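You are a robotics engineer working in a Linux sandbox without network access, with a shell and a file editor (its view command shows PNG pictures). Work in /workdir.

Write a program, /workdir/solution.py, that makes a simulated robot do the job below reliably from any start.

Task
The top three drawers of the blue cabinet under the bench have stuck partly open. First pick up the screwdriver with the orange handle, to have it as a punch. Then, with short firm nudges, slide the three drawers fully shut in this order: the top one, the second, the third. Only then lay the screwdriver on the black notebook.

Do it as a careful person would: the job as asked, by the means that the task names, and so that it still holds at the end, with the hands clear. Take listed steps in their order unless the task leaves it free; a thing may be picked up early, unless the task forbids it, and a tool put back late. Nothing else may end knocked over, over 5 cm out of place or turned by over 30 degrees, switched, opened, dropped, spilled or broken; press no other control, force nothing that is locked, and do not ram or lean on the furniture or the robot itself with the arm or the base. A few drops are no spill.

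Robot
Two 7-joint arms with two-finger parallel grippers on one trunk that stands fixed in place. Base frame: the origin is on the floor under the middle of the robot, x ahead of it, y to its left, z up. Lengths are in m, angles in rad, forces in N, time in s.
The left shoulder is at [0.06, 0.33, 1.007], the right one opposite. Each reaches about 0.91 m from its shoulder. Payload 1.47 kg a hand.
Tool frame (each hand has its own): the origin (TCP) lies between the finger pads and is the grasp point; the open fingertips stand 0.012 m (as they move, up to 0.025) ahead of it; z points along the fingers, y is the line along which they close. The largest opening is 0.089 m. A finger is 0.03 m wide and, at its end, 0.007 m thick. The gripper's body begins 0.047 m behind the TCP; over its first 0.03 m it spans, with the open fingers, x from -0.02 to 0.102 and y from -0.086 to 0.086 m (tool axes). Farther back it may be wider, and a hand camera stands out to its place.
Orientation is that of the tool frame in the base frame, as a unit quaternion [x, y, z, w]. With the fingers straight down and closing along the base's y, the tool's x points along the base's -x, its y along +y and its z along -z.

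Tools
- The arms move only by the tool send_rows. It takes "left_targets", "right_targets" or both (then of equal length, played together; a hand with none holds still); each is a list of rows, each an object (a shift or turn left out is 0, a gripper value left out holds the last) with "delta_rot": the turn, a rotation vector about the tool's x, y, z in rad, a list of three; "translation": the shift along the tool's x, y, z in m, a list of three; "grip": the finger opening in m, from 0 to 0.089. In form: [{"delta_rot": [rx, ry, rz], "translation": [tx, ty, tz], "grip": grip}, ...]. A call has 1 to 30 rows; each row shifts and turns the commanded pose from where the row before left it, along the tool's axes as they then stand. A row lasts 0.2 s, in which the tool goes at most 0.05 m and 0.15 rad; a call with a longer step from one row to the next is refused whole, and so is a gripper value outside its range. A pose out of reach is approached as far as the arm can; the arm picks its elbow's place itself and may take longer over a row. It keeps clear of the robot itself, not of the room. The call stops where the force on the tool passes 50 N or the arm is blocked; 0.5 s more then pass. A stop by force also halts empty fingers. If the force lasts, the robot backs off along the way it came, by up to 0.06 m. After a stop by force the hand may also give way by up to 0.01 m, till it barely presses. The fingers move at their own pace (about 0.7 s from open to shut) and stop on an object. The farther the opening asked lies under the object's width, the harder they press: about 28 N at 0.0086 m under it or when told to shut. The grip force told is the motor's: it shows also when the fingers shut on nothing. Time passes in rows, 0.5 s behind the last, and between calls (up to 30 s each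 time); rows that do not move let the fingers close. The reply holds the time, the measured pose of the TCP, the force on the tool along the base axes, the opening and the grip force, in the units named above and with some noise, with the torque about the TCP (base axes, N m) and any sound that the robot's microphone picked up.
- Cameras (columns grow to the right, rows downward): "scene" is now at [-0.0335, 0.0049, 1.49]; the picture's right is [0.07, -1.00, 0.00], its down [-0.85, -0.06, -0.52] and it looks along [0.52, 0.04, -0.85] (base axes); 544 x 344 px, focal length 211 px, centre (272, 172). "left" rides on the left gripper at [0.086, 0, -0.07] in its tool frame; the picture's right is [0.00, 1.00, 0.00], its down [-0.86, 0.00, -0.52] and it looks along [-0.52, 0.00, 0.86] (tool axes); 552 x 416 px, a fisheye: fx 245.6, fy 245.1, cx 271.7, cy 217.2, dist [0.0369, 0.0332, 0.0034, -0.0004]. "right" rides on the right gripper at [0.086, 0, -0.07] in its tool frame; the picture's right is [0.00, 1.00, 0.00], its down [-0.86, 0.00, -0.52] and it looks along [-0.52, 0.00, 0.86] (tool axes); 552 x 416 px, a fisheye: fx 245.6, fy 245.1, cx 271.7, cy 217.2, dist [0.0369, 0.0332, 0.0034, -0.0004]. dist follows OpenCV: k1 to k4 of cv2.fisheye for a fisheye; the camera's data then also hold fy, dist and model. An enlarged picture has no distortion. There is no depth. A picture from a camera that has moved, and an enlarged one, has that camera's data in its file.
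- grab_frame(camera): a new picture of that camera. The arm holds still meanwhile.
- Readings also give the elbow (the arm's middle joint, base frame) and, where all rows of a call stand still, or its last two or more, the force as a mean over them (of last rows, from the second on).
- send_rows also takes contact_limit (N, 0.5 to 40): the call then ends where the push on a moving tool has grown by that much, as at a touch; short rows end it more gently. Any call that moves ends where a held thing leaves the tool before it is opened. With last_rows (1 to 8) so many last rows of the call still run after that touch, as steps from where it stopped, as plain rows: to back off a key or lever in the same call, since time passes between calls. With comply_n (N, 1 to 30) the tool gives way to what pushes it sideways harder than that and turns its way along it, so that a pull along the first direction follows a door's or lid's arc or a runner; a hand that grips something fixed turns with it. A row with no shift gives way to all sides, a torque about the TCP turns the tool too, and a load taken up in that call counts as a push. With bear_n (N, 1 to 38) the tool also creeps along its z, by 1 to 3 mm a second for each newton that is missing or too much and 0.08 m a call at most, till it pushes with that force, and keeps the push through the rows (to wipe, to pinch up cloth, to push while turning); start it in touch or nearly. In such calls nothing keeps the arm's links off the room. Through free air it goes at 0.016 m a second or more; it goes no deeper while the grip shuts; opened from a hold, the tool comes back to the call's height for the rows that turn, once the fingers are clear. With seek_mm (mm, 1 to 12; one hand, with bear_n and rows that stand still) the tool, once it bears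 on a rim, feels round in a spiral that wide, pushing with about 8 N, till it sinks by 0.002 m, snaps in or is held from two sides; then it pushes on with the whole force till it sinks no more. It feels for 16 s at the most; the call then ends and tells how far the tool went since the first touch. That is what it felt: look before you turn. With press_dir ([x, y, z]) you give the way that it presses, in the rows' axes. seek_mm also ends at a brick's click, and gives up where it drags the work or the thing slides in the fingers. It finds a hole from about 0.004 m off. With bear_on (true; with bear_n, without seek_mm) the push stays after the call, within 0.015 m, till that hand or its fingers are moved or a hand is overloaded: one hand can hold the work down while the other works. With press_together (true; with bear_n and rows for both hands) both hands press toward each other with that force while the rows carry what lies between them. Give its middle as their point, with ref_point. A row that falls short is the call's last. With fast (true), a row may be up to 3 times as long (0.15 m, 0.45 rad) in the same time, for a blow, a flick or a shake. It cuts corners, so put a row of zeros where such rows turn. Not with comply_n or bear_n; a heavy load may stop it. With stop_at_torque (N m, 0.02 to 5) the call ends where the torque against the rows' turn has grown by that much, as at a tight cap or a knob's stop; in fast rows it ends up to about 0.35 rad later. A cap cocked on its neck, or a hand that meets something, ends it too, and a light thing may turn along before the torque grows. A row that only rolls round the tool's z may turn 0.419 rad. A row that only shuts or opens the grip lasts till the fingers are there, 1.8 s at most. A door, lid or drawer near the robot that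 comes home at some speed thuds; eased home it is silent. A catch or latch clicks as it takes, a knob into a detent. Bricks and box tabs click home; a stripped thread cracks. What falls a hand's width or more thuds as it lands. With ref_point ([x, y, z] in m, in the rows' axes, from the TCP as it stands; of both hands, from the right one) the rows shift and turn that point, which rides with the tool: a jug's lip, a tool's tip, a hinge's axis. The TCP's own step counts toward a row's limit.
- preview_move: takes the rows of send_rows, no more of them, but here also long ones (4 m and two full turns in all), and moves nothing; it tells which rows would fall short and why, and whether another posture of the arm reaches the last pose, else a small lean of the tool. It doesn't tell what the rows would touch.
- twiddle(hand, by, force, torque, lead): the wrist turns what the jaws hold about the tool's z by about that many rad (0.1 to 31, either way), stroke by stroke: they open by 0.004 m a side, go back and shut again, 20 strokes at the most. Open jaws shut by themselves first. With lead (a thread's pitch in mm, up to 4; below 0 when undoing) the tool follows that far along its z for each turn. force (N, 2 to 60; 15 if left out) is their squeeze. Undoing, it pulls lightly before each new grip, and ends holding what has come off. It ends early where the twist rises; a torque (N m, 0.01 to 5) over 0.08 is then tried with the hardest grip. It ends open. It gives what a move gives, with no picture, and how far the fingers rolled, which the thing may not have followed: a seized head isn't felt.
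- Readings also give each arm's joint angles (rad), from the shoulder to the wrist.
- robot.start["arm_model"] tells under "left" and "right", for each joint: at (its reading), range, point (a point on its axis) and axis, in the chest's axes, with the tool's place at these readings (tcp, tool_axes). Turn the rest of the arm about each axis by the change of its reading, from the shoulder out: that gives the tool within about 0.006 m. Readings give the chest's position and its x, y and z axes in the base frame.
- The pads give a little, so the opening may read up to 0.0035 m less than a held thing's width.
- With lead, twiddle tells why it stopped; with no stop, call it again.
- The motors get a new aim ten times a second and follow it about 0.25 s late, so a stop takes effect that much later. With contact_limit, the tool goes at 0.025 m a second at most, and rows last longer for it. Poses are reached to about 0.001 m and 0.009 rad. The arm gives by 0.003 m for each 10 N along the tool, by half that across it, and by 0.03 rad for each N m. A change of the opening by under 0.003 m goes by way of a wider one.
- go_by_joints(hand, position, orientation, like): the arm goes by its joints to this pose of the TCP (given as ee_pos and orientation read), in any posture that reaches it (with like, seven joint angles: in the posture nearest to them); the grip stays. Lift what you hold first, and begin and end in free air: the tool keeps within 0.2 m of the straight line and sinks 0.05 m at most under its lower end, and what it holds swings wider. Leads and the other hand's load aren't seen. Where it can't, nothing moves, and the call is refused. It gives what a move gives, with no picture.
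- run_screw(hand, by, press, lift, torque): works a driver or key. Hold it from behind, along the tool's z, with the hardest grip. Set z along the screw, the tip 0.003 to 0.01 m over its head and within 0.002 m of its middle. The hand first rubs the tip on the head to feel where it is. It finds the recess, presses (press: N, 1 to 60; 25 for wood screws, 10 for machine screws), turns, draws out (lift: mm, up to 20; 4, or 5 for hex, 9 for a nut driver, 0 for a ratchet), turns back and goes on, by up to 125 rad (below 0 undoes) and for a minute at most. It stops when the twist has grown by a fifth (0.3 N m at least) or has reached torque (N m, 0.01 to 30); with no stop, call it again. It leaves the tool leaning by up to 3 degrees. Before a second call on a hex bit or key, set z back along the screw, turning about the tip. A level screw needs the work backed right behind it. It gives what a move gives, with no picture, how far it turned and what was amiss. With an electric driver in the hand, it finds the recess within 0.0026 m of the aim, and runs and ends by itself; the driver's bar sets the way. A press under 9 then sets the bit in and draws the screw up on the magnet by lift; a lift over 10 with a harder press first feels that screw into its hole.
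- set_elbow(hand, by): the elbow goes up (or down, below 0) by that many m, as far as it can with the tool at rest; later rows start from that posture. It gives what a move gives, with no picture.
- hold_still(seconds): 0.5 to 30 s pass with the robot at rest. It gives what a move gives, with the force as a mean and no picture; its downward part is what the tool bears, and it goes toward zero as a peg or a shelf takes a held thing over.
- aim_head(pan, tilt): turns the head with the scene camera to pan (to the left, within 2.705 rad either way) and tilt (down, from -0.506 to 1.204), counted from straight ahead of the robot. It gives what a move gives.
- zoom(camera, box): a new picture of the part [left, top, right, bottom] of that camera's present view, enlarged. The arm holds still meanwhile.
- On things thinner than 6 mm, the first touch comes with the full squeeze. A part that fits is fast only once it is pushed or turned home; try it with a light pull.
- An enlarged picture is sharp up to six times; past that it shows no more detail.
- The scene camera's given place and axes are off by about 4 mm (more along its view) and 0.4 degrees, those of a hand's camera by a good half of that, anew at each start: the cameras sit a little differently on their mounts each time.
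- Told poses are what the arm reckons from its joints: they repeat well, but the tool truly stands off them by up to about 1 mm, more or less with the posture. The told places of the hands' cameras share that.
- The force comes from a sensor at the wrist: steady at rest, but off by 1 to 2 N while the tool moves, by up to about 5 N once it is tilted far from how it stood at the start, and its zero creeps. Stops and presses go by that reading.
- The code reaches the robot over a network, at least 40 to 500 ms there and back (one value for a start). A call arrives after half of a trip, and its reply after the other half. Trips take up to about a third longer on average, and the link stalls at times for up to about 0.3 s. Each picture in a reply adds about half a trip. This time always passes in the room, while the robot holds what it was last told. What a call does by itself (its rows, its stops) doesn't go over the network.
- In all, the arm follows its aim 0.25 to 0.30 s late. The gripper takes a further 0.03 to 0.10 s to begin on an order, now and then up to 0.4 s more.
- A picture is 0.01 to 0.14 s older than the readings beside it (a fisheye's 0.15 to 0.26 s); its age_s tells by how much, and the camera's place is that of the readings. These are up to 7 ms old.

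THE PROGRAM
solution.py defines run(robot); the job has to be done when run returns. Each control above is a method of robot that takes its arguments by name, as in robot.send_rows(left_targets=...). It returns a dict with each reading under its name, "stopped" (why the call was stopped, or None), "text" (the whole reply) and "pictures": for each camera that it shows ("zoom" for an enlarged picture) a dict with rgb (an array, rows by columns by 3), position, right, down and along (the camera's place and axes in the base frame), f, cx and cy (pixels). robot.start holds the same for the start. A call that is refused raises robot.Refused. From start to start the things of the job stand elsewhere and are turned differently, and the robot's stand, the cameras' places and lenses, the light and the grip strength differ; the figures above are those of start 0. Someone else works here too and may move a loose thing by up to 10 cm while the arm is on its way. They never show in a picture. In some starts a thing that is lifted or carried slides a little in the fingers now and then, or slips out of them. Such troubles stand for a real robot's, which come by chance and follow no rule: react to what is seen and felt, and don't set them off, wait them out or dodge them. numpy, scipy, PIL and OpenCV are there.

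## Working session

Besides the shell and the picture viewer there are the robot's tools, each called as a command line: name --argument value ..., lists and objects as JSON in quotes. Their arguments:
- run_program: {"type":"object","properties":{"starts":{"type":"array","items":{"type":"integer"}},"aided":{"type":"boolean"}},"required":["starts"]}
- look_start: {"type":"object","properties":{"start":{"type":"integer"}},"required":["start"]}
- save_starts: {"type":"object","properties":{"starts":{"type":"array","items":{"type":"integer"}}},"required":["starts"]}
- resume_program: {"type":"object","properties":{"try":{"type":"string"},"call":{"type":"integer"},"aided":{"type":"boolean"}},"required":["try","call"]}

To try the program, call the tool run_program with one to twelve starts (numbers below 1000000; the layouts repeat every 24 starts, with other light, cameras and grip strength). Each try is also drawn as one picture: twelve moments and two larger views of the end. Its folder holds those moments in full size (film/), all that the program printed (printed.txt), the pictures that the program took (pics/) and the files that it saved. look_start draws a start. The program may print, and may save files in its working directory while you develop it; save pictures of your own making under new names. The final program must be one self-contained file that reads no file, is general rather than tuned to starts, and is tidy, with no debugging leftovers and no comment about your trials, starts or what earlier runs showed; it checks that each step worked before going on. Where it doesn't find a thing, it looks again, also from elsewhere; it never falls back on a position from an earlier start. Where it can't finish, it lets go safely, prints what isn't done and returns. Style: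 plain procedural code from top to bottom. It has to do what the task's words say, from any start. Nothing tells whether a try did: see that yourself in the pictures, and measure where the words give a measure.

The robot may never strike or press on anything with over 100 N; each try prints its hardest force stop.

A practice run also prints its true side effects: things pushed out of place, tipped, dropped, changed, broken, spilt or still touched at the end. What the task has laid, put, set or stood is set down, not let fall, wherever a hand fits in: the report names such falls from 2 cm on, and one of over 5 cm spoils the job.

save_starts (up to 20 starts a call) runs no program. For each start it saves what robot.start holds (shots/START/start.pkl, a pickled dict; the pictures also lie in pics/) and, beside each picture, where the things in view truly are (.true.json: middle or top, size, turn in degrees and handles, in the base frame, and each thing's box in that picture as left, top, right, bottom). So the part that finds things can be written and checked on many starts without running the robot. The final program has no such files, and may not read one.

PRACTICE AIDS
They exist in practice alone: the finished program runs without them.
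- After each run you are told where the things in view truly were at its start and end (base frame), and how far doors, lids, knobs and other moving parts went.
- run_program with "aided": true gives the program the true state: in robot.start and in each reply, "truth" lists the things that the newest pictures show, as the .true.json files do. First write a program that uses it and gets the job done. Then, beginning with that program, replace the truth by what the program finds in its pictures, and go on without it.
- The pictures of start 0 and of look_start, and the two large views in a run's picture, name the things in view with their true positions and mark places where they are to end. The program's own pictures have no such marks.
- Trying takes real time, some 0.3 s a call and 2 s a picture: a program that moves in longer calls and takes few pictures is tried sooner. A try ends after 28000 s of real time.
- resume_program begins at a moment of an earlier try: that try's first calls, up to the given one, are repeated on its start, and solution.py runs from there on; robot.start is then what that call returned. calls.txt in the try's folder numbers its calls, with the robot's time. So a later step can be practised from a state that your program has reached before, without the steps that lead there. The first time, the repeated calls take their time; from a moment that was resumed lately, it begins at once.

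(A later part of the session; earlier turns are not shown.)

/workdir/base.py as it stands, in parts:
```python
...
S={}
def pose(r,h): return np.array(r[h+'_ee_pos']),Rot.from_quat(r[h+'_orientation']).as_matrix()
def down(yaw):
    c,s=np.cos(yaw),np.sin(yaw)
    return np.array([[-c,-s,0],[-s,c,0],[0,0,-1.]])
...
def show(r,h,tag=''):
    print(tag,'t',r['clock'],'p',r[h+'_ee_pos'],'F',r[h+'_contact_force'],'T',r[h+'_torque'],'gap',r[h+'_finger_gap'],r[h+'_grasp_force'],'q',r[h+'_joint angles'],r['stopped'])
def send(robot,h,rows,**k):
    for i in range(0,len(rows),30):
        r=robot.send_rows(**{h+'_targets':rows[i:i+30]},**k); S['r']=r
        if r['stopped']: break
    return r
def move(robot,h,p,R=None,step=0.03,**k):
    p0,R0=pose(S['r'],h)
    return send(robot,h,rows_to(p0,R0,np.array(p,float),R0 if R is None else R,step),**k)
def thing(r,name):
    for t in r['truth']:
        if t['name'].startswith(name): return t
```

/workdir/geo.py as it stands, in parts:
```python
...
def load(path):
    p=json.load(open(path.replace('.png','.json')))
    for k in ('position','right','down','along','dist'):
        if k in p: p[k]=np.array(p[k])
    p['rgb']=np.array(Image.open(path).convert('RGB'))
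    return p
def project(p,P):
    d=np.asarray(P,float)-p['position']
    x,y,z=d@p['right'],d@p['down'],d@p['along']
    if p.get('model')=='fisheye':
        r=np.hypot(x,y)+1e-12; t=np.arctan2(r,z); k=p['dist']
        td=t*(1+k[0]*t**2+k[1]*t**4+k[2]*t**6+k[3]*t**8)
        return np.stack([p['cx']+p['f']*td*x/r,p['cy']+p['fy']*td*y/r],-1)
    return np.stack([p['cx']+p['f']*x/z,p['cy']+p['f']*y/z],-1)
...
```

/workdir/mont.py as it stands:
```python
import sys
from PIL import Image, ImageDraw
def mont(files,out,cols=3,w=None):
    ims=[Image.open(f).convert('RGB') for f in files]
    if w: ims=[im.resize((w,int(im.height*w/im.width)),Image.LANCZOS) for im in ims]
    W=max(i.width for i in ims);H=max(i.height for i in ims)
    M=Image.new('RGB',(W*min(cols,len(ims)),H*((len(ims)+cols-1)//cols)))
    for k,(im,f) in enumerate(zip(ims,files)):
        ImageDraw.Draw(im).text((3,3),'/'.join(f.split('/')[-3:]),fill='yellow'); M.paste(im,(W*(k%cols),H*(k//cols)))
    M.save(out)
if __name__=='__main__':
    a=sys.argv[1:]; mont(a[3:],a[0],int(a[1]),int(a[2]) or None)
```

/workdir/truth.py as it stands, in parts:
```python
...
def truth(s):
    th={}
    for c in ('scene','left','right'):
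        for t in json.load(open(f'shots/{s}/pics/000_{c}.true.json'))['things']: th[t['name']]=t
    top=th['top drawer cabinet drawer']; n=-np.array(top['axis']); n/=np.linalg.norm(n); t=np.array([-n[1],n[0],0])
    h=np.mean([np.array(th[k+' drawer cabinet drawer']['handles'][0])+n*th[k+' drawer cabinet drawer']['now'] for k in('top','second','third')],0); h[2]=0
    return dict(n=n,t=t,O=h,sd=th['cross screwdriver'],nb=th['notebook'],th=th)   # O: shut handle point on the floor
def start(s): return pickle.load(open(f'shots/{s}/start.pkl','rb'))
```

```bash
cd /workdir; grep -v "^left_\|^right_\|^chest" runs/007_start11/printed.txt | cut -c1-170 | head -32; python3 mont.py m.png 2 0 runs/007_start11/pics/00[4-9]_*.png
```

```text
 t 5.1 p [0.3666, 0.2481, 0.985] F [-0.5, -0.2, 0.0] T [0.01, -0.06, 0.06] gap 0.0888 0.1 q [1.564, -2.016, -0.944, 2.618, -1.094, 1.676, -3.061] None
 t 5.9 p [0.3664, 0.2467, 0.9829] F [-0.3, 0.0, 0.0] T [-0.01, -0.02, 0.04] gap 0.0888 0.1 q [1.562, -2.018, -0.951, 2.625, -1.1, 1.672, -3.06] None
 t 6.9 p [0.3661, 0.2451, 0.9818] F [0.0, 0.1, -0.1] T [-0.03, -0.01, 0.03] gap 0.0888 0.1 q [1.562, -2.018, -0.955, 2.628, -1.103, 1.669, -3.058] None
 t 8.0 p [0.3666, 0.2442, 0.9798] F [-0.1, -0.1, 0.0] T [0.01, -0.01, 0.03] gap 0.0888 0.1 q [1.56, -2.021, -0.963, 2.632, -1.11, 1.667, -3.058] None
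 t 13.6 p [0.5709, -0.1273, 0.9266] F [0.0, 0.0, 0.3] T [0.01, 0.02, 0.01] gap 0.0332 28.5 q [2.515, -0.719, -1.84, 1.731, -0.723, 1.274, -2.8] None
0 t 21.9 p [0.2714, -0.0504, 0.7562] F [-3.4, 0.1, -1.5] T [0.0, 0.21, 0.01] gap 0.0332 28.5 q [1.932, 0.164, -0.946, 2.67, 0.354, 0.398, -2.482] None
[]
1 t 23.4 p [0.292, -0.0506, 0.7559] F [-2.9, 0.3, -1.2] T [-0.01, 0.14, 0.04] gap 0.0332 28.1 q [1.841, 0.208, -0.897, 2.623, 0.414, 0.421, -2.571] None
[]
2 t 24.8 p [0.3112, -0.0504, 0.7563] F [-3.0, 0.2, -1.4] T [0.0, 0.24, 0.04] gap 0.0332 27.9 q [1.763, 0.248, -0.859, 2.574, 0.452, 0.447, -2.639] None
[]
3 t 26.2 p [0.3339, -0.0503, 0.757] F [0.1, 0.0, -0.9] T [-0.01, 0.05, 0.01] gap 0.0332 27.7 q [1.721, 0.298, -0.857, 2.519, 0.508, 0.471, -2.717] None
['heard: click']
4 t 27.8 p [0.3429, -0.0504, 0.7557] F [-0.7, 0.0, -0.7] T [-0.02, 0.07, -0.02] gap 0.0332 27.8 q [1.67, 0.321, -0.829, 2.489, 0.515, 0.49, -2.742] stopped in row 1 (righ
[]
clock: 27.8
right joints allow a turn about the tool's z of: [6.283, -0.524]
stopped in row 1 (right hand): the force on the tool changed by as much as was asked; the commanded pose now lies on the row's line, as far along as the tool got
0.768 tip [ 0.535  -0.0495  0.7685] [-0.3, 0.3, -0.6] stopped in row 11 (right hand): the force on the tool changed by as much as was asked; the commanded pose now lies o
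0.762 tip [ 0.5349 -0.0494  0.7629] [-0.1, 0.0, -0.7] stopped in row 11 (right hand): the force on the tool changed by as much as was asked; the commanded pose now lies o
0.758 tip [ 0.535  -0.0495  0.7578] [-0.6, 0.0, -0.9] stopped in row 11 (right hand): the force on the tool changed by as much as was asked; the commanded pose now lies o
0.754 tip [ 0.501  -0.0503  0.7539] [-0.1, -0.1, -0.7] stopped in row 4 (right hand): the force on the tool changed by as much as was asked; the commanded pose now lies o
0.75 tip [ 0.5009 -0.0491  0.7499] [-0.1, 0.0, -0.5] stopped in row 4 (right hand): the force on the tool changed by as much as was asked; the commanded pose now lies on 
0.744 tip [ 0.5008 -0.0505  0.7436] [-0.8, 0.0, -0.4] stopped in row 4 (right hand): the force on the tool changed by as much as was asked; the commanded pose now lies on
0.738 tip [ 0.5008 -0.0497  0.7383] [-0.5, 0.1, -0.3] stopped in row 4 (right hand): the force on the tool changed by as much as was asked; the commanded pose now lies on
0.734 tip [ 0.5011 -0.0499  0.7345] [-1.0, -0.1, -0.7] stopped in row 4 (right hand): the force on the tool changed by as much as was asked; the commanded pose now lies o
0.73 tip [ 0.5008 -0.0493  0.73  ] [-0.1, 0.2, -0.8] stopped in row 4 (right hand): the force on the tool changed by as much as was asked; the commanded pose now lies on 
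0.726 tip [ 0.5027 -0.0505  0.7259] [0.4, 0.0, -1.1] stopped in row 4 (right hand): the force on the tool changed by as much as was asked; the commanded pose now lies on 
0.72 tip [ 0.5351 -0.0499  0.7204] [0.0, 0.0, -0.7] stopped in row 11 (right hand): the force on the tool changed by as much as was asked; the commanded pose now lies on 
0.7 tip [ 0.5349 -0.05    0.6992] [-0.5, 0.2, -0.7] stopped in row 11 (right hand): the force on the tool changed by as much as was asked; the commanded pose now lies on 
0.69 tip [ 0.5351 -0.0495  0.6892] [-0.5, -0.4, 0.4] stopped in row 11 (right hand): the force on the tool changed by as much as was asked; the commanded pose now lies on
{'name': 'cross screwdriver', 'centre': [0.433, -0.05, 0.692], 'size': [0.204, 0.034, 0.031], 'yaw': 0.0, 'tilt': 4, 'foot_top_z': [0.671, 0.714], 'handles': [[0.376, -0.
```

View /workdir/m.png

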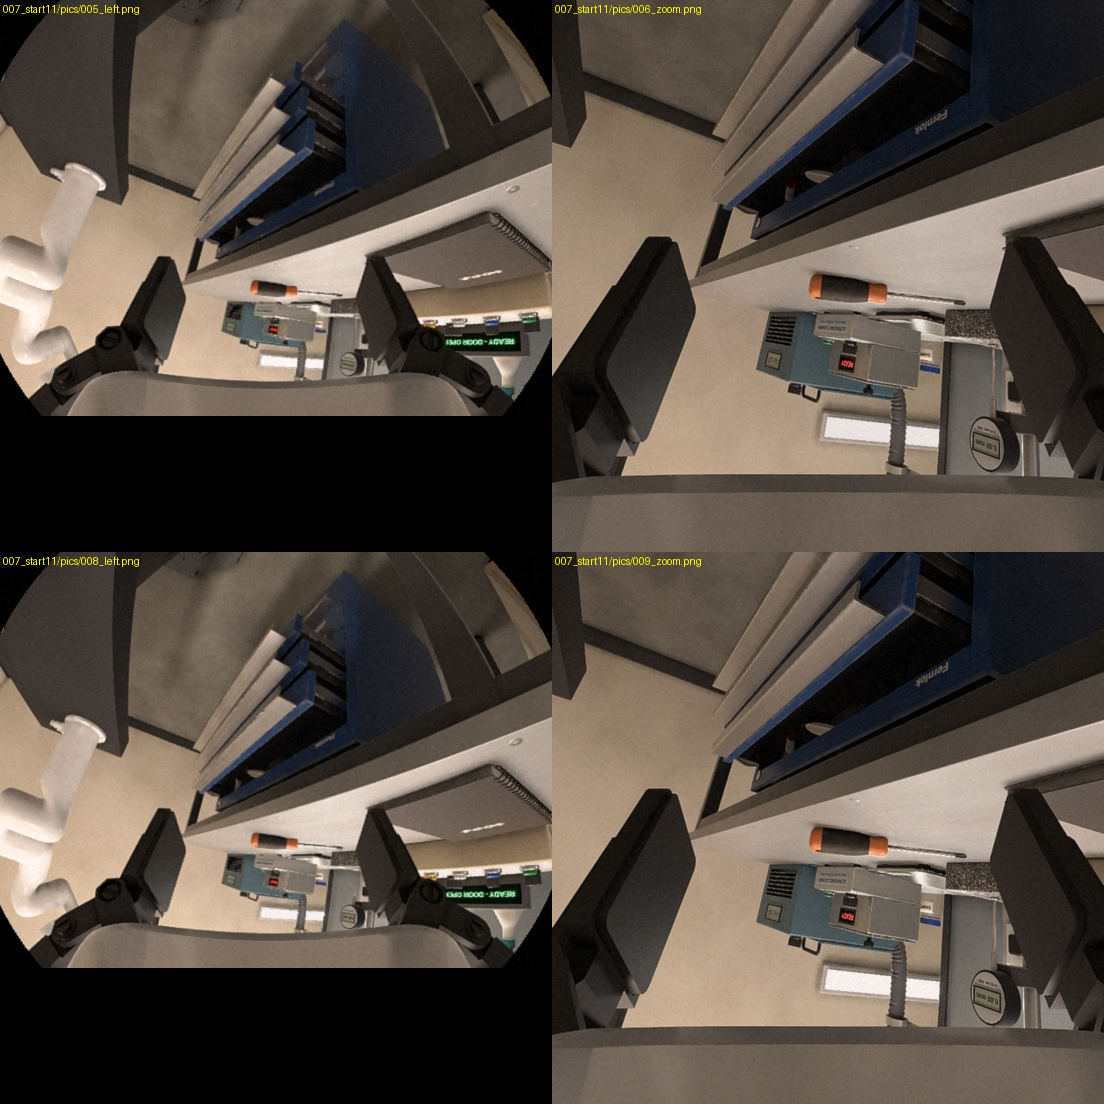

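```bash
cd /workdir; cat > exp.py <<'E'
def sdtruth(robot,h,tag):
    r=robot.grab_frame(camera=h); t=thing(r,'cross'); p,R=pose(S['r'],h)
    c=np.array(t['centre']);g=np.array(t['handles'][0])
    print('   ',tag,'handle',R.T@(g-p),'centre',R.T@(c-p),'yaw',t['yaw'],'tilt',t['tilt'],t['foot_top_z'],[x['now'] for x in r['truth'] if 'drawer' in x['name']])
    return r
def run(robot):
    S['r']=r=robot.start
    h='right'
    sd=thing(r,'cross'); yaw=np.radians(sd['yaw']); g=np.array(sd['handles'][0])
    top=np.array(thing(r,'top')['handles'][0])
    r=robot.go_by_joints(hand='left',position=[0.25,0.6,1.2],orientation=[0,1,0,0],like=[-0.5,-0.4,0,1.8,0,1.7,2.5]); S['r']=r
    r=move(robot,h,g+[0,0,0.15],down(yaw))
    r=move(robot,h,g+[0,0,0.011])
    r=send(robot,h,[{'grip':0.0}]); sdtruth(robot,h,'shut')
    r=move(robot,h,g+[0,0,0.12]); sdtruth(robot,h,'lifted')
    r=move(robot,h,[0.3,-0.1,1.03],down(0)); sdtruth(robot,h,'over')
    x=top[0]
    for yw,pt in [(45,0),(60,0),(0,25),(40,25),(0,40),(45,40),(0,55)]:
        R=Rot.from_euler('zy',[0,pt],degrees=True).as_matrix()
        R=Rot.from_euler('z',yw,degrees=True).as_matrix()@R@down(0)
        tip=np.array([-0.158,0,0.011])
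        p=np.array([x-0.012,0.0,0.746])-R@tip
        r=move(robot,h,p,R); print((yw,pt)); sdtruth(robot,h,'before')
        for k in range(2):
            r=send(robot,h,[{'translation':(R.T@[0.0095,0,0]).tolist()},{},{}]); print('      ',r[h+'_ee_pos'],r[h+'_mean force'],r[h+'_torque'],r[h+'_finger_gap'],r.get('heard'))
        rr=sdtruth(robot,h,'pushed')
        r=send(robot,h,[{'translation':(R.T@[-0.02,0,0]).tolist()}]); rr=sdtruth(robot,h,'back')
        x=thing(rr,'top')['handles'][0][0]
E
cat base.py exp.py > solution.py
```

```text
(no output)
```

run_program --starts '[11]' --aided true

```text
start 11: the program ran to its end; ended at 56 s after 58 calls; force stops 0; side effects: screwdriver is still touched; picture: runs/008_start11/film.png
truly, at the start (base frame, m): cross screwdriver middle [0.62, -0.1, 0.915], turned 29.0 degrees; top drawer cabinet drawer middle [0.593, -0.2, 0.706], slid to 0.08 (shut 0.0, open 0.375); second drawer cabinet drawer middle [0.573, -0.2, 0.634], slid to 0.1 (shut 0.0, open 0.375); third drawer cabinet drawer middle [0.553, -0.2, 0.562], slid to 0.12 (shut 0.0, open 0.375); notebook middle [0.621, 0.25, 0.906], turned -82.0 degrees
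truly, at the end (base frame, m): cross screwdriver middle [0.343, 0.0, 0.824], turned -1.0 degrees; top drawer cabinet drawer middle [0.593, -0.2, 0.706], slid to 0.08 (shut 0.0, open 0.375); second drawer cabinet drawer middle [0.573, -0.2, 0.634], slid to 0.1 (shut 0.0, open 0.375); third drawer cabinet drawer middle [0.553, -0.2, 0.562], slid to 0.12 (shut 0.0, open 0.375); notebook middle [0.621, 0.25, 0.906], turned -82.0 degrees; hex key middle [0.565, -0.028, 0.696], turned -80.0 degrees; magnifying glass middle [0.575, -0.228, 0.703], turned -90.0 degrees
truly, parts that move: top drawer cabinet drawer slides from 0 (shut) to 375 (open) mm: 80 at the start, 80 to 80 on the way, 80 at the end; second drawer cabinet drawer slides from 0 (shut) to 375 (open) mm: 100 at the start, 100 to 100 on the way, 100 at the end; third drawer cabinet drawer slides from 0 (shut) to 375 (open) mm: 120 at the start, 120 to 120 on the way, 120 at the end; gauge plunger slides from 0 (shut) to 25 (open) mm: -0 at the start, -0 to -0 on the way, -0 at the end; emergency stop slides from 0 (shut) to 8 (open) mm: 0 at the start, 0 to 0 on the way, 0 at the end; parts scale tare button slides from 0 (shut) to 2 (open) mm: -0 at the start, -0 to -0 on the way, -0 at the end; reset button slides from 0 (shut) to 4 (open) mm: -0 at the start, -0 to -0 on the way, -0 at the end; main switch turns from 0 (shut) to 90 (open) degrees: 90 at the start, 90 to 90 on the way, 90 at the end
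-0.01, -0.73] [-0.01, 0.05, -0.01] 0.0316 None
    pushed handle [ 0.0005 -0.0003  0.0116] centre [-0.0566 -0.0002  0.018 ] yaw 0.0 tilt 33 [0.714, 0.853] [0.08, 0.1, 0.12]
    back handle [0.0002 0.     0.012 ] centre [-0.0555  0.0001  0.018 ] yaw 0.0 tilt 33 [0.714, 0.852] [0.08, 0.1, 0.12]
(40, 25)
    before handle [-0.0006  0.0002  0.0114] centre [-0.056  -0.0007  0.0174] yaw 40.0 tilt 33 [0.713, 0.852] [0.08, 0.1, 0.12]
       [0.3138, -0.089, 0.8223] [0.25, 0.07, -0.75] [-0.03, 0.05, -0.03] 0.0316 None
       [0.3239, -0.0891, 0.8229] [0.21, 0.06, -0.87] [-0.05, 0.03, -0.01] 0.0316 None
    pushed handle [-0.0002  0.0003  0.0119] centre [-0.0562 -0.      0.0179] yaw 40.0 tilt 33 [0.714, 0.852] [0.08, 0.1, 0.12]
    back handle [-0.0001  0.0003  0.0112] centre [-0.0565  0.0001  0.0181] yaw 40.0 tilt 33 [0.714, 0.852] [0.08, 0.1, 0.12]
(0, 40)
    before handle [0.0005 0.0002 0.0118] centre [-0.0555 -0.0009  0.0208] yaw 0.0 tilt 51 [0.714, 0.893] [0.08, 0.1, 0.12]
       [0.3072, 0.0007, 0.8553] [0.18, 0.01, -0.73] [-0.04, 0.04, 0.01] 0.0316 None
       [0.3164, -0.0, 0.8559] [0.22, 0.08, -0.78] [-0.02, 0.05, 0.0] 0.0316 None
    pushed handle [ 0.0007 -0.0001  0.0122] centre [-0.0553 -0.0002  0.0212] yaw 0.0 tilt 50 [0.714, 0.893] [0.08, 0.1, 0.12]
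    back handle [0.0001 0.0003 0.0119] centre [-0.0559  0.0001  0.0211] yaw 0.0 tilt 50 [0.714, 0.893] [0.08, 0.1, 0.12]
(45, 40)
    before handle [0.0003 0.     0.0115] centre [-0.0556  0.      0.0205] yaw 45.0 tilt 51 [0.715, 0.895] [0.08, 0.1, 0.12]
       [0.3396, -0.0799, 0.8571] [0.19, 0.07, -0.67] [-0.04, 0.04, -0.02] 0.0316 None
       [0.3487, -0.0799, 0.8565] [0.25, 0.11, -0.96] [-0.04, 0.04, -0.03] 0.0316 None
    pushed handle [ 0.0009 -0.0003  0.0119] centre [-0.055  -0.0003  0.021 ] yaw 44.0 tilt 51 [0.715, 0.894] [0.08, 0.1, 0.12]
    back handle [0.0005 0.0001 0.0125] centre [-0.0559 -0.0006  0.0212] yaw 44.0 tilt 51 [0.716, 0.895] [0.08, 0.1, 0.12]
(0, 55)
    before handle [0.0005 0.     0.0128] centre [-0.0549 -0.0001  0.0207] yaw 0.0 tilt 65 [0.723, 0.924] [0.08, 0.1, 0.12]
       [0.3392, 0.0002, 0.8806] [0.13, -0.13, -0.88] [-0.02, 0.05, -0.02] 0.0316 None
       [0.3481, 0.0001, 0.881] [0.28, -0.06, -0.92] [-0.03, 0.05, -0.01] 0.0316 None
    pushed handle [ 0.     -0.0001  0.0123] centre [-0.0556 -0.0003  0.0217] yaw 0.0 tilt 65 [0.723, 0.923] [0.08, 0.1, 0.12]
    back handle [0.0008 0.0004 0.012 ] centre [-0.0554  0.0004  0.0206] yaw -1.0 tilt 65 [0.724, 0.924] [0.08, 0.1, 0.12]
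```

```bash
cd /workdir; cut -c1-170 runs/008_start11/printed.txt | head -22
```

```text
    shut handle [-0.0005 -0.0003  0.0104] centre [-0.057   0.0003  0.0103] yaw 29.0 tilt 0 [0.9, 0.931] [0.08, 0.1, 0.12]
    lifted handle [-0.0009 -0.0001  0.0106] centre [-0.0569 -0.0004  0.0094] yaw 29.0 tilt 0 [1.009, 1.04] [0.08, 0.1, 0.12]
    over handle [-0.0002  0.0002  0.0107] centre [-0.0572  0.0003  0.0099] yaw 0.0 tilt 0 [1.004, 1.035] [0.08, 0.1, 0.12]
(45, 0)
    before handle [0.0005 0.0004 0.0116] centre [-0.0554 -0.0003  0.0184] yaw 45.0 tilt 12 [0.708, 0.769] [0.08, 0.1, 0.12]
       [0.3087, -0.1126, 0.756] [0.17, 0.04, -0.7] [-0.02, 0.02, 0.0] 0.0316 None
       [0.3182, -0.1121, 0.7564] [0.02, 0.08, -0.86] [-0.05, 0.02, 0.0] 0.0316 None
    pushed handle [0.     0.0002 0.0114] centre [-0.0559 -0.0003  0.0181] yaw 45.0 tilt 12 [0.708, 0.769] [0.08, 0.1, 0.12]
    back handle [ 0.0001 -0.      0.0112] centre [-0.0558 -0.0005  0.0179] yaw 45.0 tilt 12 [0.708, 0.769] [0.08, 0.1, 0.12]
(60, 0)
    before handle [ 0.0007 -0.0001  0.0117] centre [-0.0562 -0.0006  0.018 ] yaw 60.0 tilt 12 [0.711, 0.77] [0.08, 0.1, 0.12]
       [0.3417, -0.1367, 0.757] [0.2, 0.0, -0.75] [-0.04, 0.03, 0.0] 0.0316 None
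       [0.3506, -0.1371, 0.757] [0.26, 0.25, -0.86] [-0.07, 0.03, 0.0] 0.0316 None
    pushed handle [-0.0002 -0.0002  0.012 ] centre [-0.0557 -0.0003  0.0183] yaw 60.0 tilt 12 [0.71, 0.769] [0.08, 0.1, 0.12]
    back handle [0.0003 0.0004 0.011 ] centre [-0.0558 -0.0006  0.0173] yaw 60.0 tilt 12 [0.71, 0.769] [0.08, 0.1, 0.12]
(0, 25)
    before handle [0.0003 0.0002 0.0114] centre [-0.056  -0.0002  0.0178] yaw 0.0 tilt 34 [0.713, 0.853] [0.08, 0.1, 0.12]
       [0.2813, 0.0003, 0.8232] [0.25, -0.03, -0.73] [-0.01, 0.06, 0.0] 0.0316 None
       [0.2904, 0.0003, 0.8233] [0.24, -0.01, -0.73] [-0.01, 0.05, -0.01] 0.0316 None
    pushed handle [ 0.0005 -0.0003  0.0116] centre [-0.0566 -0.0002  0.018 ] yaw 0.0 tilt 33 [0.714, 0.853] [0.08, 0.1, 0.12]
    back handle [0.0002 0.     0.012 ] centre [-0.0555  0.0001  0.018 ] yaw 0.0 tilt 33 [0.714, 0.852] [0.08, 0.1, 0.12]
(40, 25)
```

```bash
cd /workdir; cat > exp.py <<'E'
def sdtruth(robot,h,tag):
    r=robot.grab_frame(camera=h); t=thing(r,'cross'); p,R=pose(S['r'],h)
    c=np.array(t['centre']);g=np.array(t['handles'][0]); a=R.T@(g-p); b=R.T@(c-p); S['tip']=a+(b-a)/np.linalg.norm(b-a)*0.158
    print('   ',tag,(S['tip']*1000).round(),'tilt',t['tilt'],[x['now'] for x in r['truth'] if 'drawer' in x['name']][:1])
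    return r
def run(robot):
    S['r']=r=robot.start
    h='right'
    sd=thing(r,'cross'); yaw=np.radians(sd['yaw']); g=np.array(sd['handles'][0])
    top=np.array(thing(r,'top')['handles'][0])
    r=robot.go_by_joints(hand='left',position=[0.25,0.6,1.2],orientation=[0,1,0,0],like=[-0.5,-0.4,0,1.8,0,1.7,2.5]); S['r']=r
    r=robot.go_by_joints(hand='right',position=(g+[0,0,0.15]).tolist(),orientation=Rot.from_matrix(down(yaw)).as_quat().tolist(),like=[0.1,0.1,0,1.5,0,1.5,2.6]); S['r']=r; show(r,h)
    robot.grab_frame(camera=h); robot.zoom(camera=h,box=[182,115,362,295])
    r=move(robot,h,g+[0,0,0.011])
    r=send(robot,h,[{'grip':0.0}]); sdtruth(robot,h,'shut')
    r=move(robot,h,g+[0,0,0.12]); sdtruth(robot,h,'lifted')
    r=move(robot,h,[0.4,-0.1,1.03],down(0)); sdtruth(robot,h,'over')
    x=top[0]
    for yw,pt in [(45,0),(60,0),(0,25),(40,25),(0,40),(45,40),(0,55)]:
        R=Rot.from_euler('zy',[0,pt],degrees=True).as_matrix()
        R=Rot.from_euler('z',yw,degrees=True).as_matrix()@R@down(0)
        p=np.array([x-0.012,0.0,0.746])-R@S['tip']
        r=move(robot,h,p,R); print((yw,pt),r[h+'_joint angles']); sdtruth(robot,h,'before')
        r=move(robot,h,np.array([x-0.012,0.0,0.746])-R@S['tip'],R)
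        for k in range(2):
            r=send(robot,h,[{'translation':(R.T@[0.0095,0,0]).tolist()},{},{}]); print('      ',r[h+'_mean force'],r[h+'_torque'],r[h+'_finger_gap'],r.get('heard'))
        rr=sdtruth(robot,h,'pushed')
        r=send(robot,h,[{'translation':(R.T@[-0.02,0,0]).tolist()}]); rr=sdtruth(robot,h,'back')
        x=thing(rr,'top')['handles'][0][0]
E
cat base.py exp.py > solution.py
```

```text
(no output)
```

run_program --starts '[14]' --aided true

```text
start 14: the program crashed; ended at 60 s after 48 calls; force stops 0; side effects: screwdriver is still touched; picture: runs/009_start14/film.png
truly, at the start (base frame, m): cross screwdriver middle [0.654, -0.251, 0.915], turned 31.0 degrees; top drawer cabinet drawer middle [0.693, -0.1, 0.706], slid to 0.08 (shut 0.0, open 0.375); second drawer cabinet drawer middle [0.673, -0.1, 0.634], slid to 0.1 (shut 0.0, open 0.375); third drawer cabinet drawer middle [0.653, -0.1, 0.562], slid to 0.12 (shut 0.0, open 0.375); notebook middle [0.697, 0.385, 0.906], turned 134.0 degrees
truly, at the end (base frame, m): cross screwdriver middle [0.463, -0.005, 0.812], turned 1.0 degrees; top drawer cabinet drawer middle [0.713, -0.1, 0.706], slid to 0.0597 (shut 0.0, open 0.375); second drawer cabinet drawer middle [0.673, -0.1, 0.634], slid to 0.1 (shut 0.0, open 0.375); third drawer cabinet drawer middle [0.653, -0.1, 0.562], slid to 0.12 (shut 0.0, open 0.375); notebook middle [0.697, 0.385, 0.906], turned 134.0 degrees; magnifying glass middle [0.695, -0.056, 0.703], turned -90.0 degrees; hex key middle [0.685, 0.144, 0.696], turned -80.0 degrees; marker pen middle [0.685, -0.256, 0.702], turned -70.0 degrees
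truly, parts that move: top drawer cabinet drawer slides from 0 (shut) to 375 (open) mm: 80 at the start, 59.7 to 80 on the way, 59.7 at the end; second drawer cabinet drawer slides from 0 (shut) to 375 (open) mm: 100 at the start, 100 to 100 on the way, 100 at the end; third drawer cabinet drawer slides from 0 (shut) to 375 (open) mm: 120 at the start, 120 to 120 on the way, 120 at the end; bath timer dial turns from 0 (shut) to 90 (open) degrees: 0 at the start, 0 to 0 on the way, 0 at the end; bath start button slides from 0 (shut) to 4 (open) mm: -0 at the start, -0 to -0 on the way, -0 at the end; gauge plunger slides from 0 (shut) to 25 (open) mm: -0 at the start, -0 to -0 on the way, -0 at the end; parts scale tare button slides from 0 (shut) to 2 (open) mm: -0 at the start, -0 to -0 on the way, -0 at the end; fourth drawer cabinet drawer slides from 0 (shut) to 375 (open) mm: 0 at the start, 0 to 0 on the way, 0 at the end
 t 8.8 p [0.6056, -0.2826, 1.0648] F [0.1, 0.1, 0.0] T [-0.02, 0.01, -0.01] gap 0.0887 0.1 q [0.161, 0.248, -0.087, 1.452, 0.019, 1.445, 2.679] None
    shut [-156.   -0.   11.] tilt 0 [0.08]
    lifted [-157.   -1.    9.] tilt 0 [0.08]
    over [-157.   -1.   10.] tilt 1 [0.08]
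(45, 0) [2.023, 1.707, -1.6, 2.363, 1.649, 1.689, 2.021]
    before [-156.   -2.   11.] tilt 1 [0.08]
       [0.31, 0.02, -0.91] [-0.02, 0.06, -0.02] 0.0335 None
       [-2.87, -0.16, -1.05] [0.0, 0.15, 0.36] 0.0332 None
    pushed [-156.    0.   11.] tilt 1 [0.073]
    back [-156.   -0.   11.] tilt 0 [0.0729]
(60, 0) [1.855, 1.703, -1.611, 2.285, 1.648, 1.693, 1.672]
    before [-157.   -0.   12.] tilt 1 [0.0729]
       [-1.67, -0.33, -0.97] [-0.09, 0.11, 0.24] 0.0332 None
       [-2.41, -0.1, -0.96] [0.0, 0.05, 0.38] 0.0332 None
    pushed [-157.    1.   11.] tilt 1 [0.0649]
    back [-157.    1.   10.] tilt 1 [0.0648]
(0, 25) [1.691, 1.492, -1.689, 1.782, 1.419, 2.101, 3.023]
    before [-157.    1.   12.] tilt 26 [0.0618]
       [0.23, 0.23, -1.39] [-0.01, 0.09, 0.0] 0.0332 None
       [-1.5, 0.24, -1.32] [-0.03, 0.35, 0.01] 0.0332 None
    pushed [-157.    2.   10.] tilt 26 [0.0617]
    back [-157.    2.   12.] tilt 26 [0.0617]
(40, 25) [1.653, 1.553, -1.703, 1.78, 1.173, 1.981, 2.215]
    before [-157.    0.   11.] tilt 26 [0.0617]
       [0.52, -0.16, -0.84] [0.02, 0.07, -0.02] 0.0332 None
       [-2.9, 0.36, -0.03] [0.02, 0.3, 0.3] 0.0332 None
    pushed [-157.    3.   13.] tilt 26 [0.0597]
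    back [-157.    4.   15.] tilt 26 [0.0597]
(0, 40) [1.321, 1.536, -1.768, 1.37, 1.524, 2.47, 3.058]
    before [-157.    2.   13.] tilt 42 [0.0597]
       [0.4, 0.54, -0.98] [-0.05, 0.11, 0.05] 0.0332 None
Traceback (most recent call last):
  File "solution.py", line 55, in run
    r=send(robot,h,[{'translation':(R.T@[0.0095,0,0]).tolist()},{},{}]); print('      ',r[h+'_mean force'],r[h+'_torque'],r[h+'_finger_gap'],r.get('heard'))
                                                                                        ~^^^^^^^^^^^^^^^^^
KeyError: 'right_mean force'
```

```bash
cd /workdir; cut -c1-170 runs/009_start14/printed.txt | head -12
```

```text
 t 8.8 p [0.6056, -0.2826, 1.0648] F [0.1, 0.1, 0.0] T [-0.02, 0.01, -0.01] gap 0.0887 0.1 q [0.161, 0.248, -0.087, 1.452, 0.019, 1.445, 2.679] None
    shut [-156.   -0.   11.] tilt 0 [0.08]
    lifted [-157.   -1.    9.] tilt 0 [0.08]
    over [-157.   -1.   10.] tilt 1 [0.08]
(45, 0) [2.023, 1.707, -1.6, 2.363, 1.649, 1.689, 2.021]
    before [-156.   -2.   11.] tilt 1 [0.08]
       [0.31, 0.02, -0.91] [-0.02, 0.06, -0.02] 0.0335 None
       [-2.87, -0.16, -1.05] [0.0, 0.15, 0.36] 0.0332 None
    pushed [-156.    0.   11.] tilt 1 [0.073]
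    back [-156.   -0.   11.] tilt 0 [0.0729]
(60, 0) [1.855, 1.703, -1.611, 2.285, 1.648, 1.693, 1.672]
    before [-157.   -0.   12.] tilt 1 [0.0729]
```

```bash
cd /workdir; mkdir -p src; cat > src/k.py <<'E'
import numpy as np
from scipy.spatial.transform import Rotation
UP = np.array([0.0, 0.0, 1.0])
def skew(a):
    return np.array([[0, -a[2], a[1]], [a[2], 0, -a[0]], [-a[1], a[0], 0]])
def make_arm(start, hand):
    model = start["arm_model"][hand]
    chest, turn = np.array(start["chest position"]), np.array(start["chest axes"]).T
    axis = np.array(model["axis"]) @ turn.T
    axis /= np.linalg.norm(axis, axis=1, keepdims=True)
    return {"at": np.array(model["at"]), "range": np.array(model["range"]), "axis": axis,
            "point": np.array(model["point"]) @ turn.T + chest, "tcp": turn @ model["tcp"] + chest,
            "tool": Rotation.from_matrix(turn @ np.array(model["tool_axes"]).T).as_matrix()}
def links(arm, q):
    R = np.broadcast_to(np.eye(3), (len(q), 3, 3)); t = np.zeros((len(q), 3)); out=[]
    for j in range(7):
        a = (q[:, j] - arm["at"][j])[:, None, None]; K = skew(arm["axis"][j])
        Rn = R @ (np.eye(3) + np.sin(a) * K + (1 - np.cos(a)) * (K @ K))
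        t = t + (R - Rn) @ arm["point"][j]; R = Rn; out.append((R, t))
    return out
def tool(arm, q):
    R, t = links(arm, q)[6]
    return R @ arm["tcp"] + t, R @ arm["tool"]
def jac(arm,q):
    L=links(arm,q); R,t=L[6]; p=R@arm['tcp']+t
    ax=np.stack([R@a for (R,t),a in zip(L,arm['axis'])],1); pt=np.stack([R@a+t for (R,t),a in zip(L,arm['point'])],1)
    return np.concatenate([np.cross(ax,p[:,None]-pt),ax],2).transpose(0,2,1)
E
python3 - <<'E'
import sys; sys.path.insert(0,'src')
from k import *; from truth import *; from geo import *
np.set_printoptions(precision=3,suppress=True,linewidth=150)
def follow(arm,q,p1,R1,n=30):
    q=np.array([q],float); p0,R0=tool(arm,q); w=Rotation.from_matrix(R0[0].T@R1).as_rotvec()
    for i in range(1,n+1):
        pt=p0[0]+(p1-p0[0])*i/n; Rt=R0[0]@Rotation.from_rotvec(w*i/n).as_matrix()
        for _ in range(4):
            p,R=tool(arm,q); e=np.r_[pt-p[0],Rotation.from_matrix(Rt@R[0].T).as_rotvec()]
            q=q+np.linalg.pinv(jac(arm,q)[0])@e
    return q[0]
arm=make_arm(start(11),'right')
pairs=[([1.335,-0.792,-0.682,2.037,-0.473,1.751,-2.416],[2.548,-0.625,-1.773,1.499,-0.609,1.515,-2.88]),
([1.506,-0.309,-1.201,3.014,-0.895,0.372,-1.965],[2.271,-0.302,-2.009,2.684,-0.723,0.419,-2.225]),
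([1.932,0.164,-0.946,2.67,0.354,0.398,-2.482],[1.67,0.321,-0.829,2.489,0.515,0.49,-2.742]),
([2.52,-0.707,-1.855,1.735,-0.712,1.262,-2.808],[2.548,-0.625,-1.773,1.499,-0.609,1.515,-2.88]),
([2.482,-0.342,-1.902,2.723,-0.848,0.443,-2.573],[2.524,-0.405,-1.981,2.644,-0.88,0.496,-2.602]),
([2.023,1.707,-1.6,2.363,1.649,1.689,2.021],[1.855,1.703,-1.611,2.285,1.648,1.693,1.672])]
for a,b in pairs:
    p,R=tool(arm,np.array([b])); c=follow(arm,a,p[0],R[0]); print(p[0],np.array(b)-c)
print('told', [0.5709,-0.1265,1.0343],[0.3709,-0.1995,0.7446],[0.3429,-0.0504,0.7557])
ims=[]
for s in (6,16,22,9):
    d=start(s); p=d['pictures']['scene']; im=cv2.resize(p['rgb'],None,fx=1.5,fy=1.5)
    for h in('left','right'):
        arm=make_arm(d,h); P,A=arm['point'],arm['axis']
        def dot(x,c):
            if (x-p['position'])@p['along']>0.05: cv2.circle(im,tuple(int(v) for v in project(p,x)*1.5),3,c,-1)
        for j in (1,3,5):
            dot(P[j],(0,255,0)); dot(P[j]+0.06*A[j],(255,0,0)); dot(P[j]-0.06*A[j],(0,0,255))
        dot(P[2],(255,255,0)); dot(P[6],(255,255,0))
        for k in (0.1,0.2,0.3): dot(P[4]+k*A[4],(255,0,255))
    ims.append(im)
Image.fromarray(np.vstack([np.hstack(ims[:2]),np.hstack(ims[2:])])).save('m.png')
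E
```

```text
[ 0.57  -0.126  1.035] [-0.027 -0.066  0.083 -0.007 -0.075  0.035  0.045]
[ 0.371 -0.199  0.745] [-0.025 -0.018  0.02  -0.004 -0.035  0.012  0.025]
[ 0.343 -0.051  0.756] [-0.005 -0.002  0.004  0.    -0.004 -0.001  0.003]
[ 0.57  -0.126  1.035] [-0.001 -0.003  0.004 -0.    -0.003  0.002  0.002]
[ 0.323 -0.112  0.742] [-0.006 -0.007  0.005 -0.001 -0.01   0.005  0.007]
[ 0.44  -0.136  0.757] [ 0.    -0.006  0.002 -0.    -0.003 -0.006 -0.   ]
told [0.5709, -0.1265, 1.0343] [0.3709, -0.1995, 0.7446] [0.3429, -0.0504, 0.7557]
```

View /workdir/m.png

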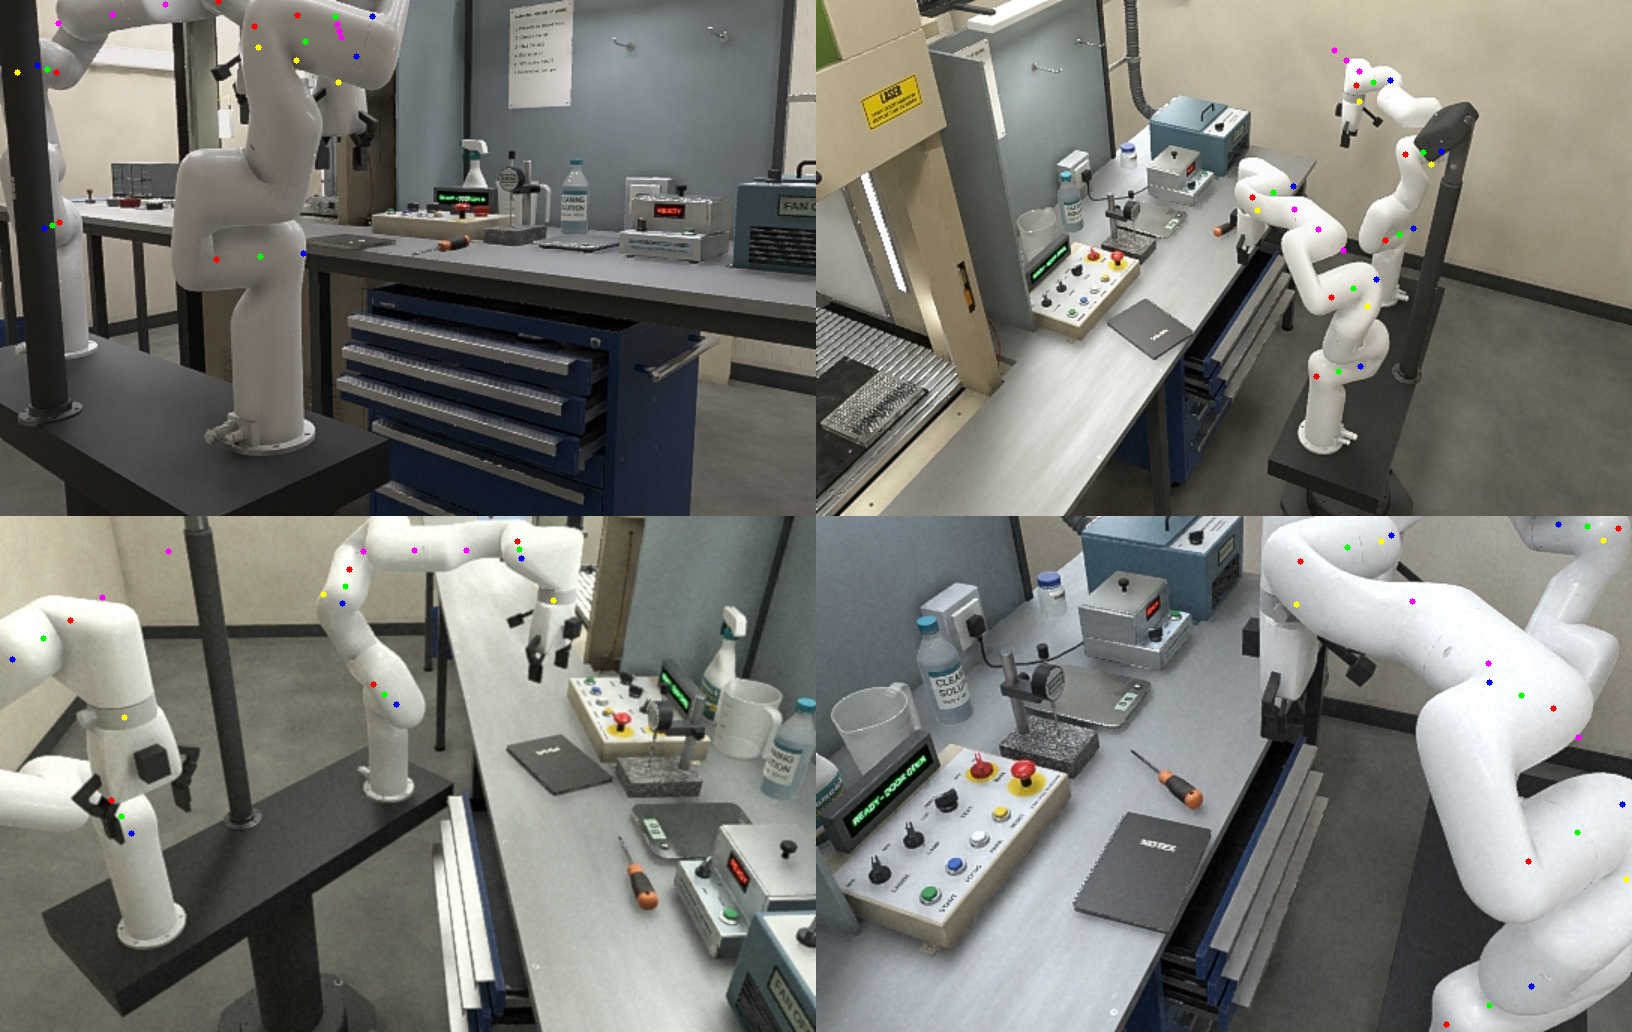

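```bash
cd /workdir; ls runs/009_start14/pics | grep png | head -5; python3 - <<'E'
from geo import *; from truth import *
import glob
def plane(p,O,A,B,a0,a1,b0,b1,res):
    b,a=np.meshgrid(np.arange(b1,b0,-res),np.arange(a1,a0,-res),indexing='ij')
    uv=project(p,np.array(O)+a[...,None]*np.array(A)+b[...,None]*np.array(B)).astype(np.float32)
    im=cv2.remap(p['rgb'],uv[...,0],uv[...,1],cv2.INTER_CUBIC)
    for i in range(-30,30):
        r=int(round((b1-i*.01)/res)); c=int(round((a1-i*.01)/res))
        if 0<=r<im.shape[0]: im[r,::5]=(0,255,0)
        if 0<=c<im.shape[1]: im[::5,c]=(0,255,0); cv2.putText(im,f'{i*10}',(c+2,12),0,0.4,(0,0,255),1)
    return im
out=[]
for f,s in [(sorted(glob.glob('runs/009_start14/pics/*zoom.png'))[0],14),('runs/007_start11/pics/006_zoom.png',11),('runs/004_start7/pics/002_zoom.png',7)]:
    p=load(f); sd=truth(s)['sd']; y=np.radians(sd['yaw']); A=np.array([np.cos(y),np.sin(y),0]); g=np.array(sd['centre'])-0.056*A; g[2]=0.9155
    B=np.cross(A,g-p['position']); B/=np.linalg.norm(B); print((p['position']-g)@A,np.linalg.norm(p['position']-g))
    out.append(plane(p,g,A,B,-0.06,0.17,-0.025,0.025,0.00015))
Image.fromarray(np.vstack(out)).save('m.png')
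E
```

```text
000_left.png
000_right.png
000_scene.png
004_right.png
005_zoom.png
-0.0876308499542629 0.2363489894311431
0.002154968604600237 0.5427676542349547
0.7071793385593389 0.9619779446113337
```

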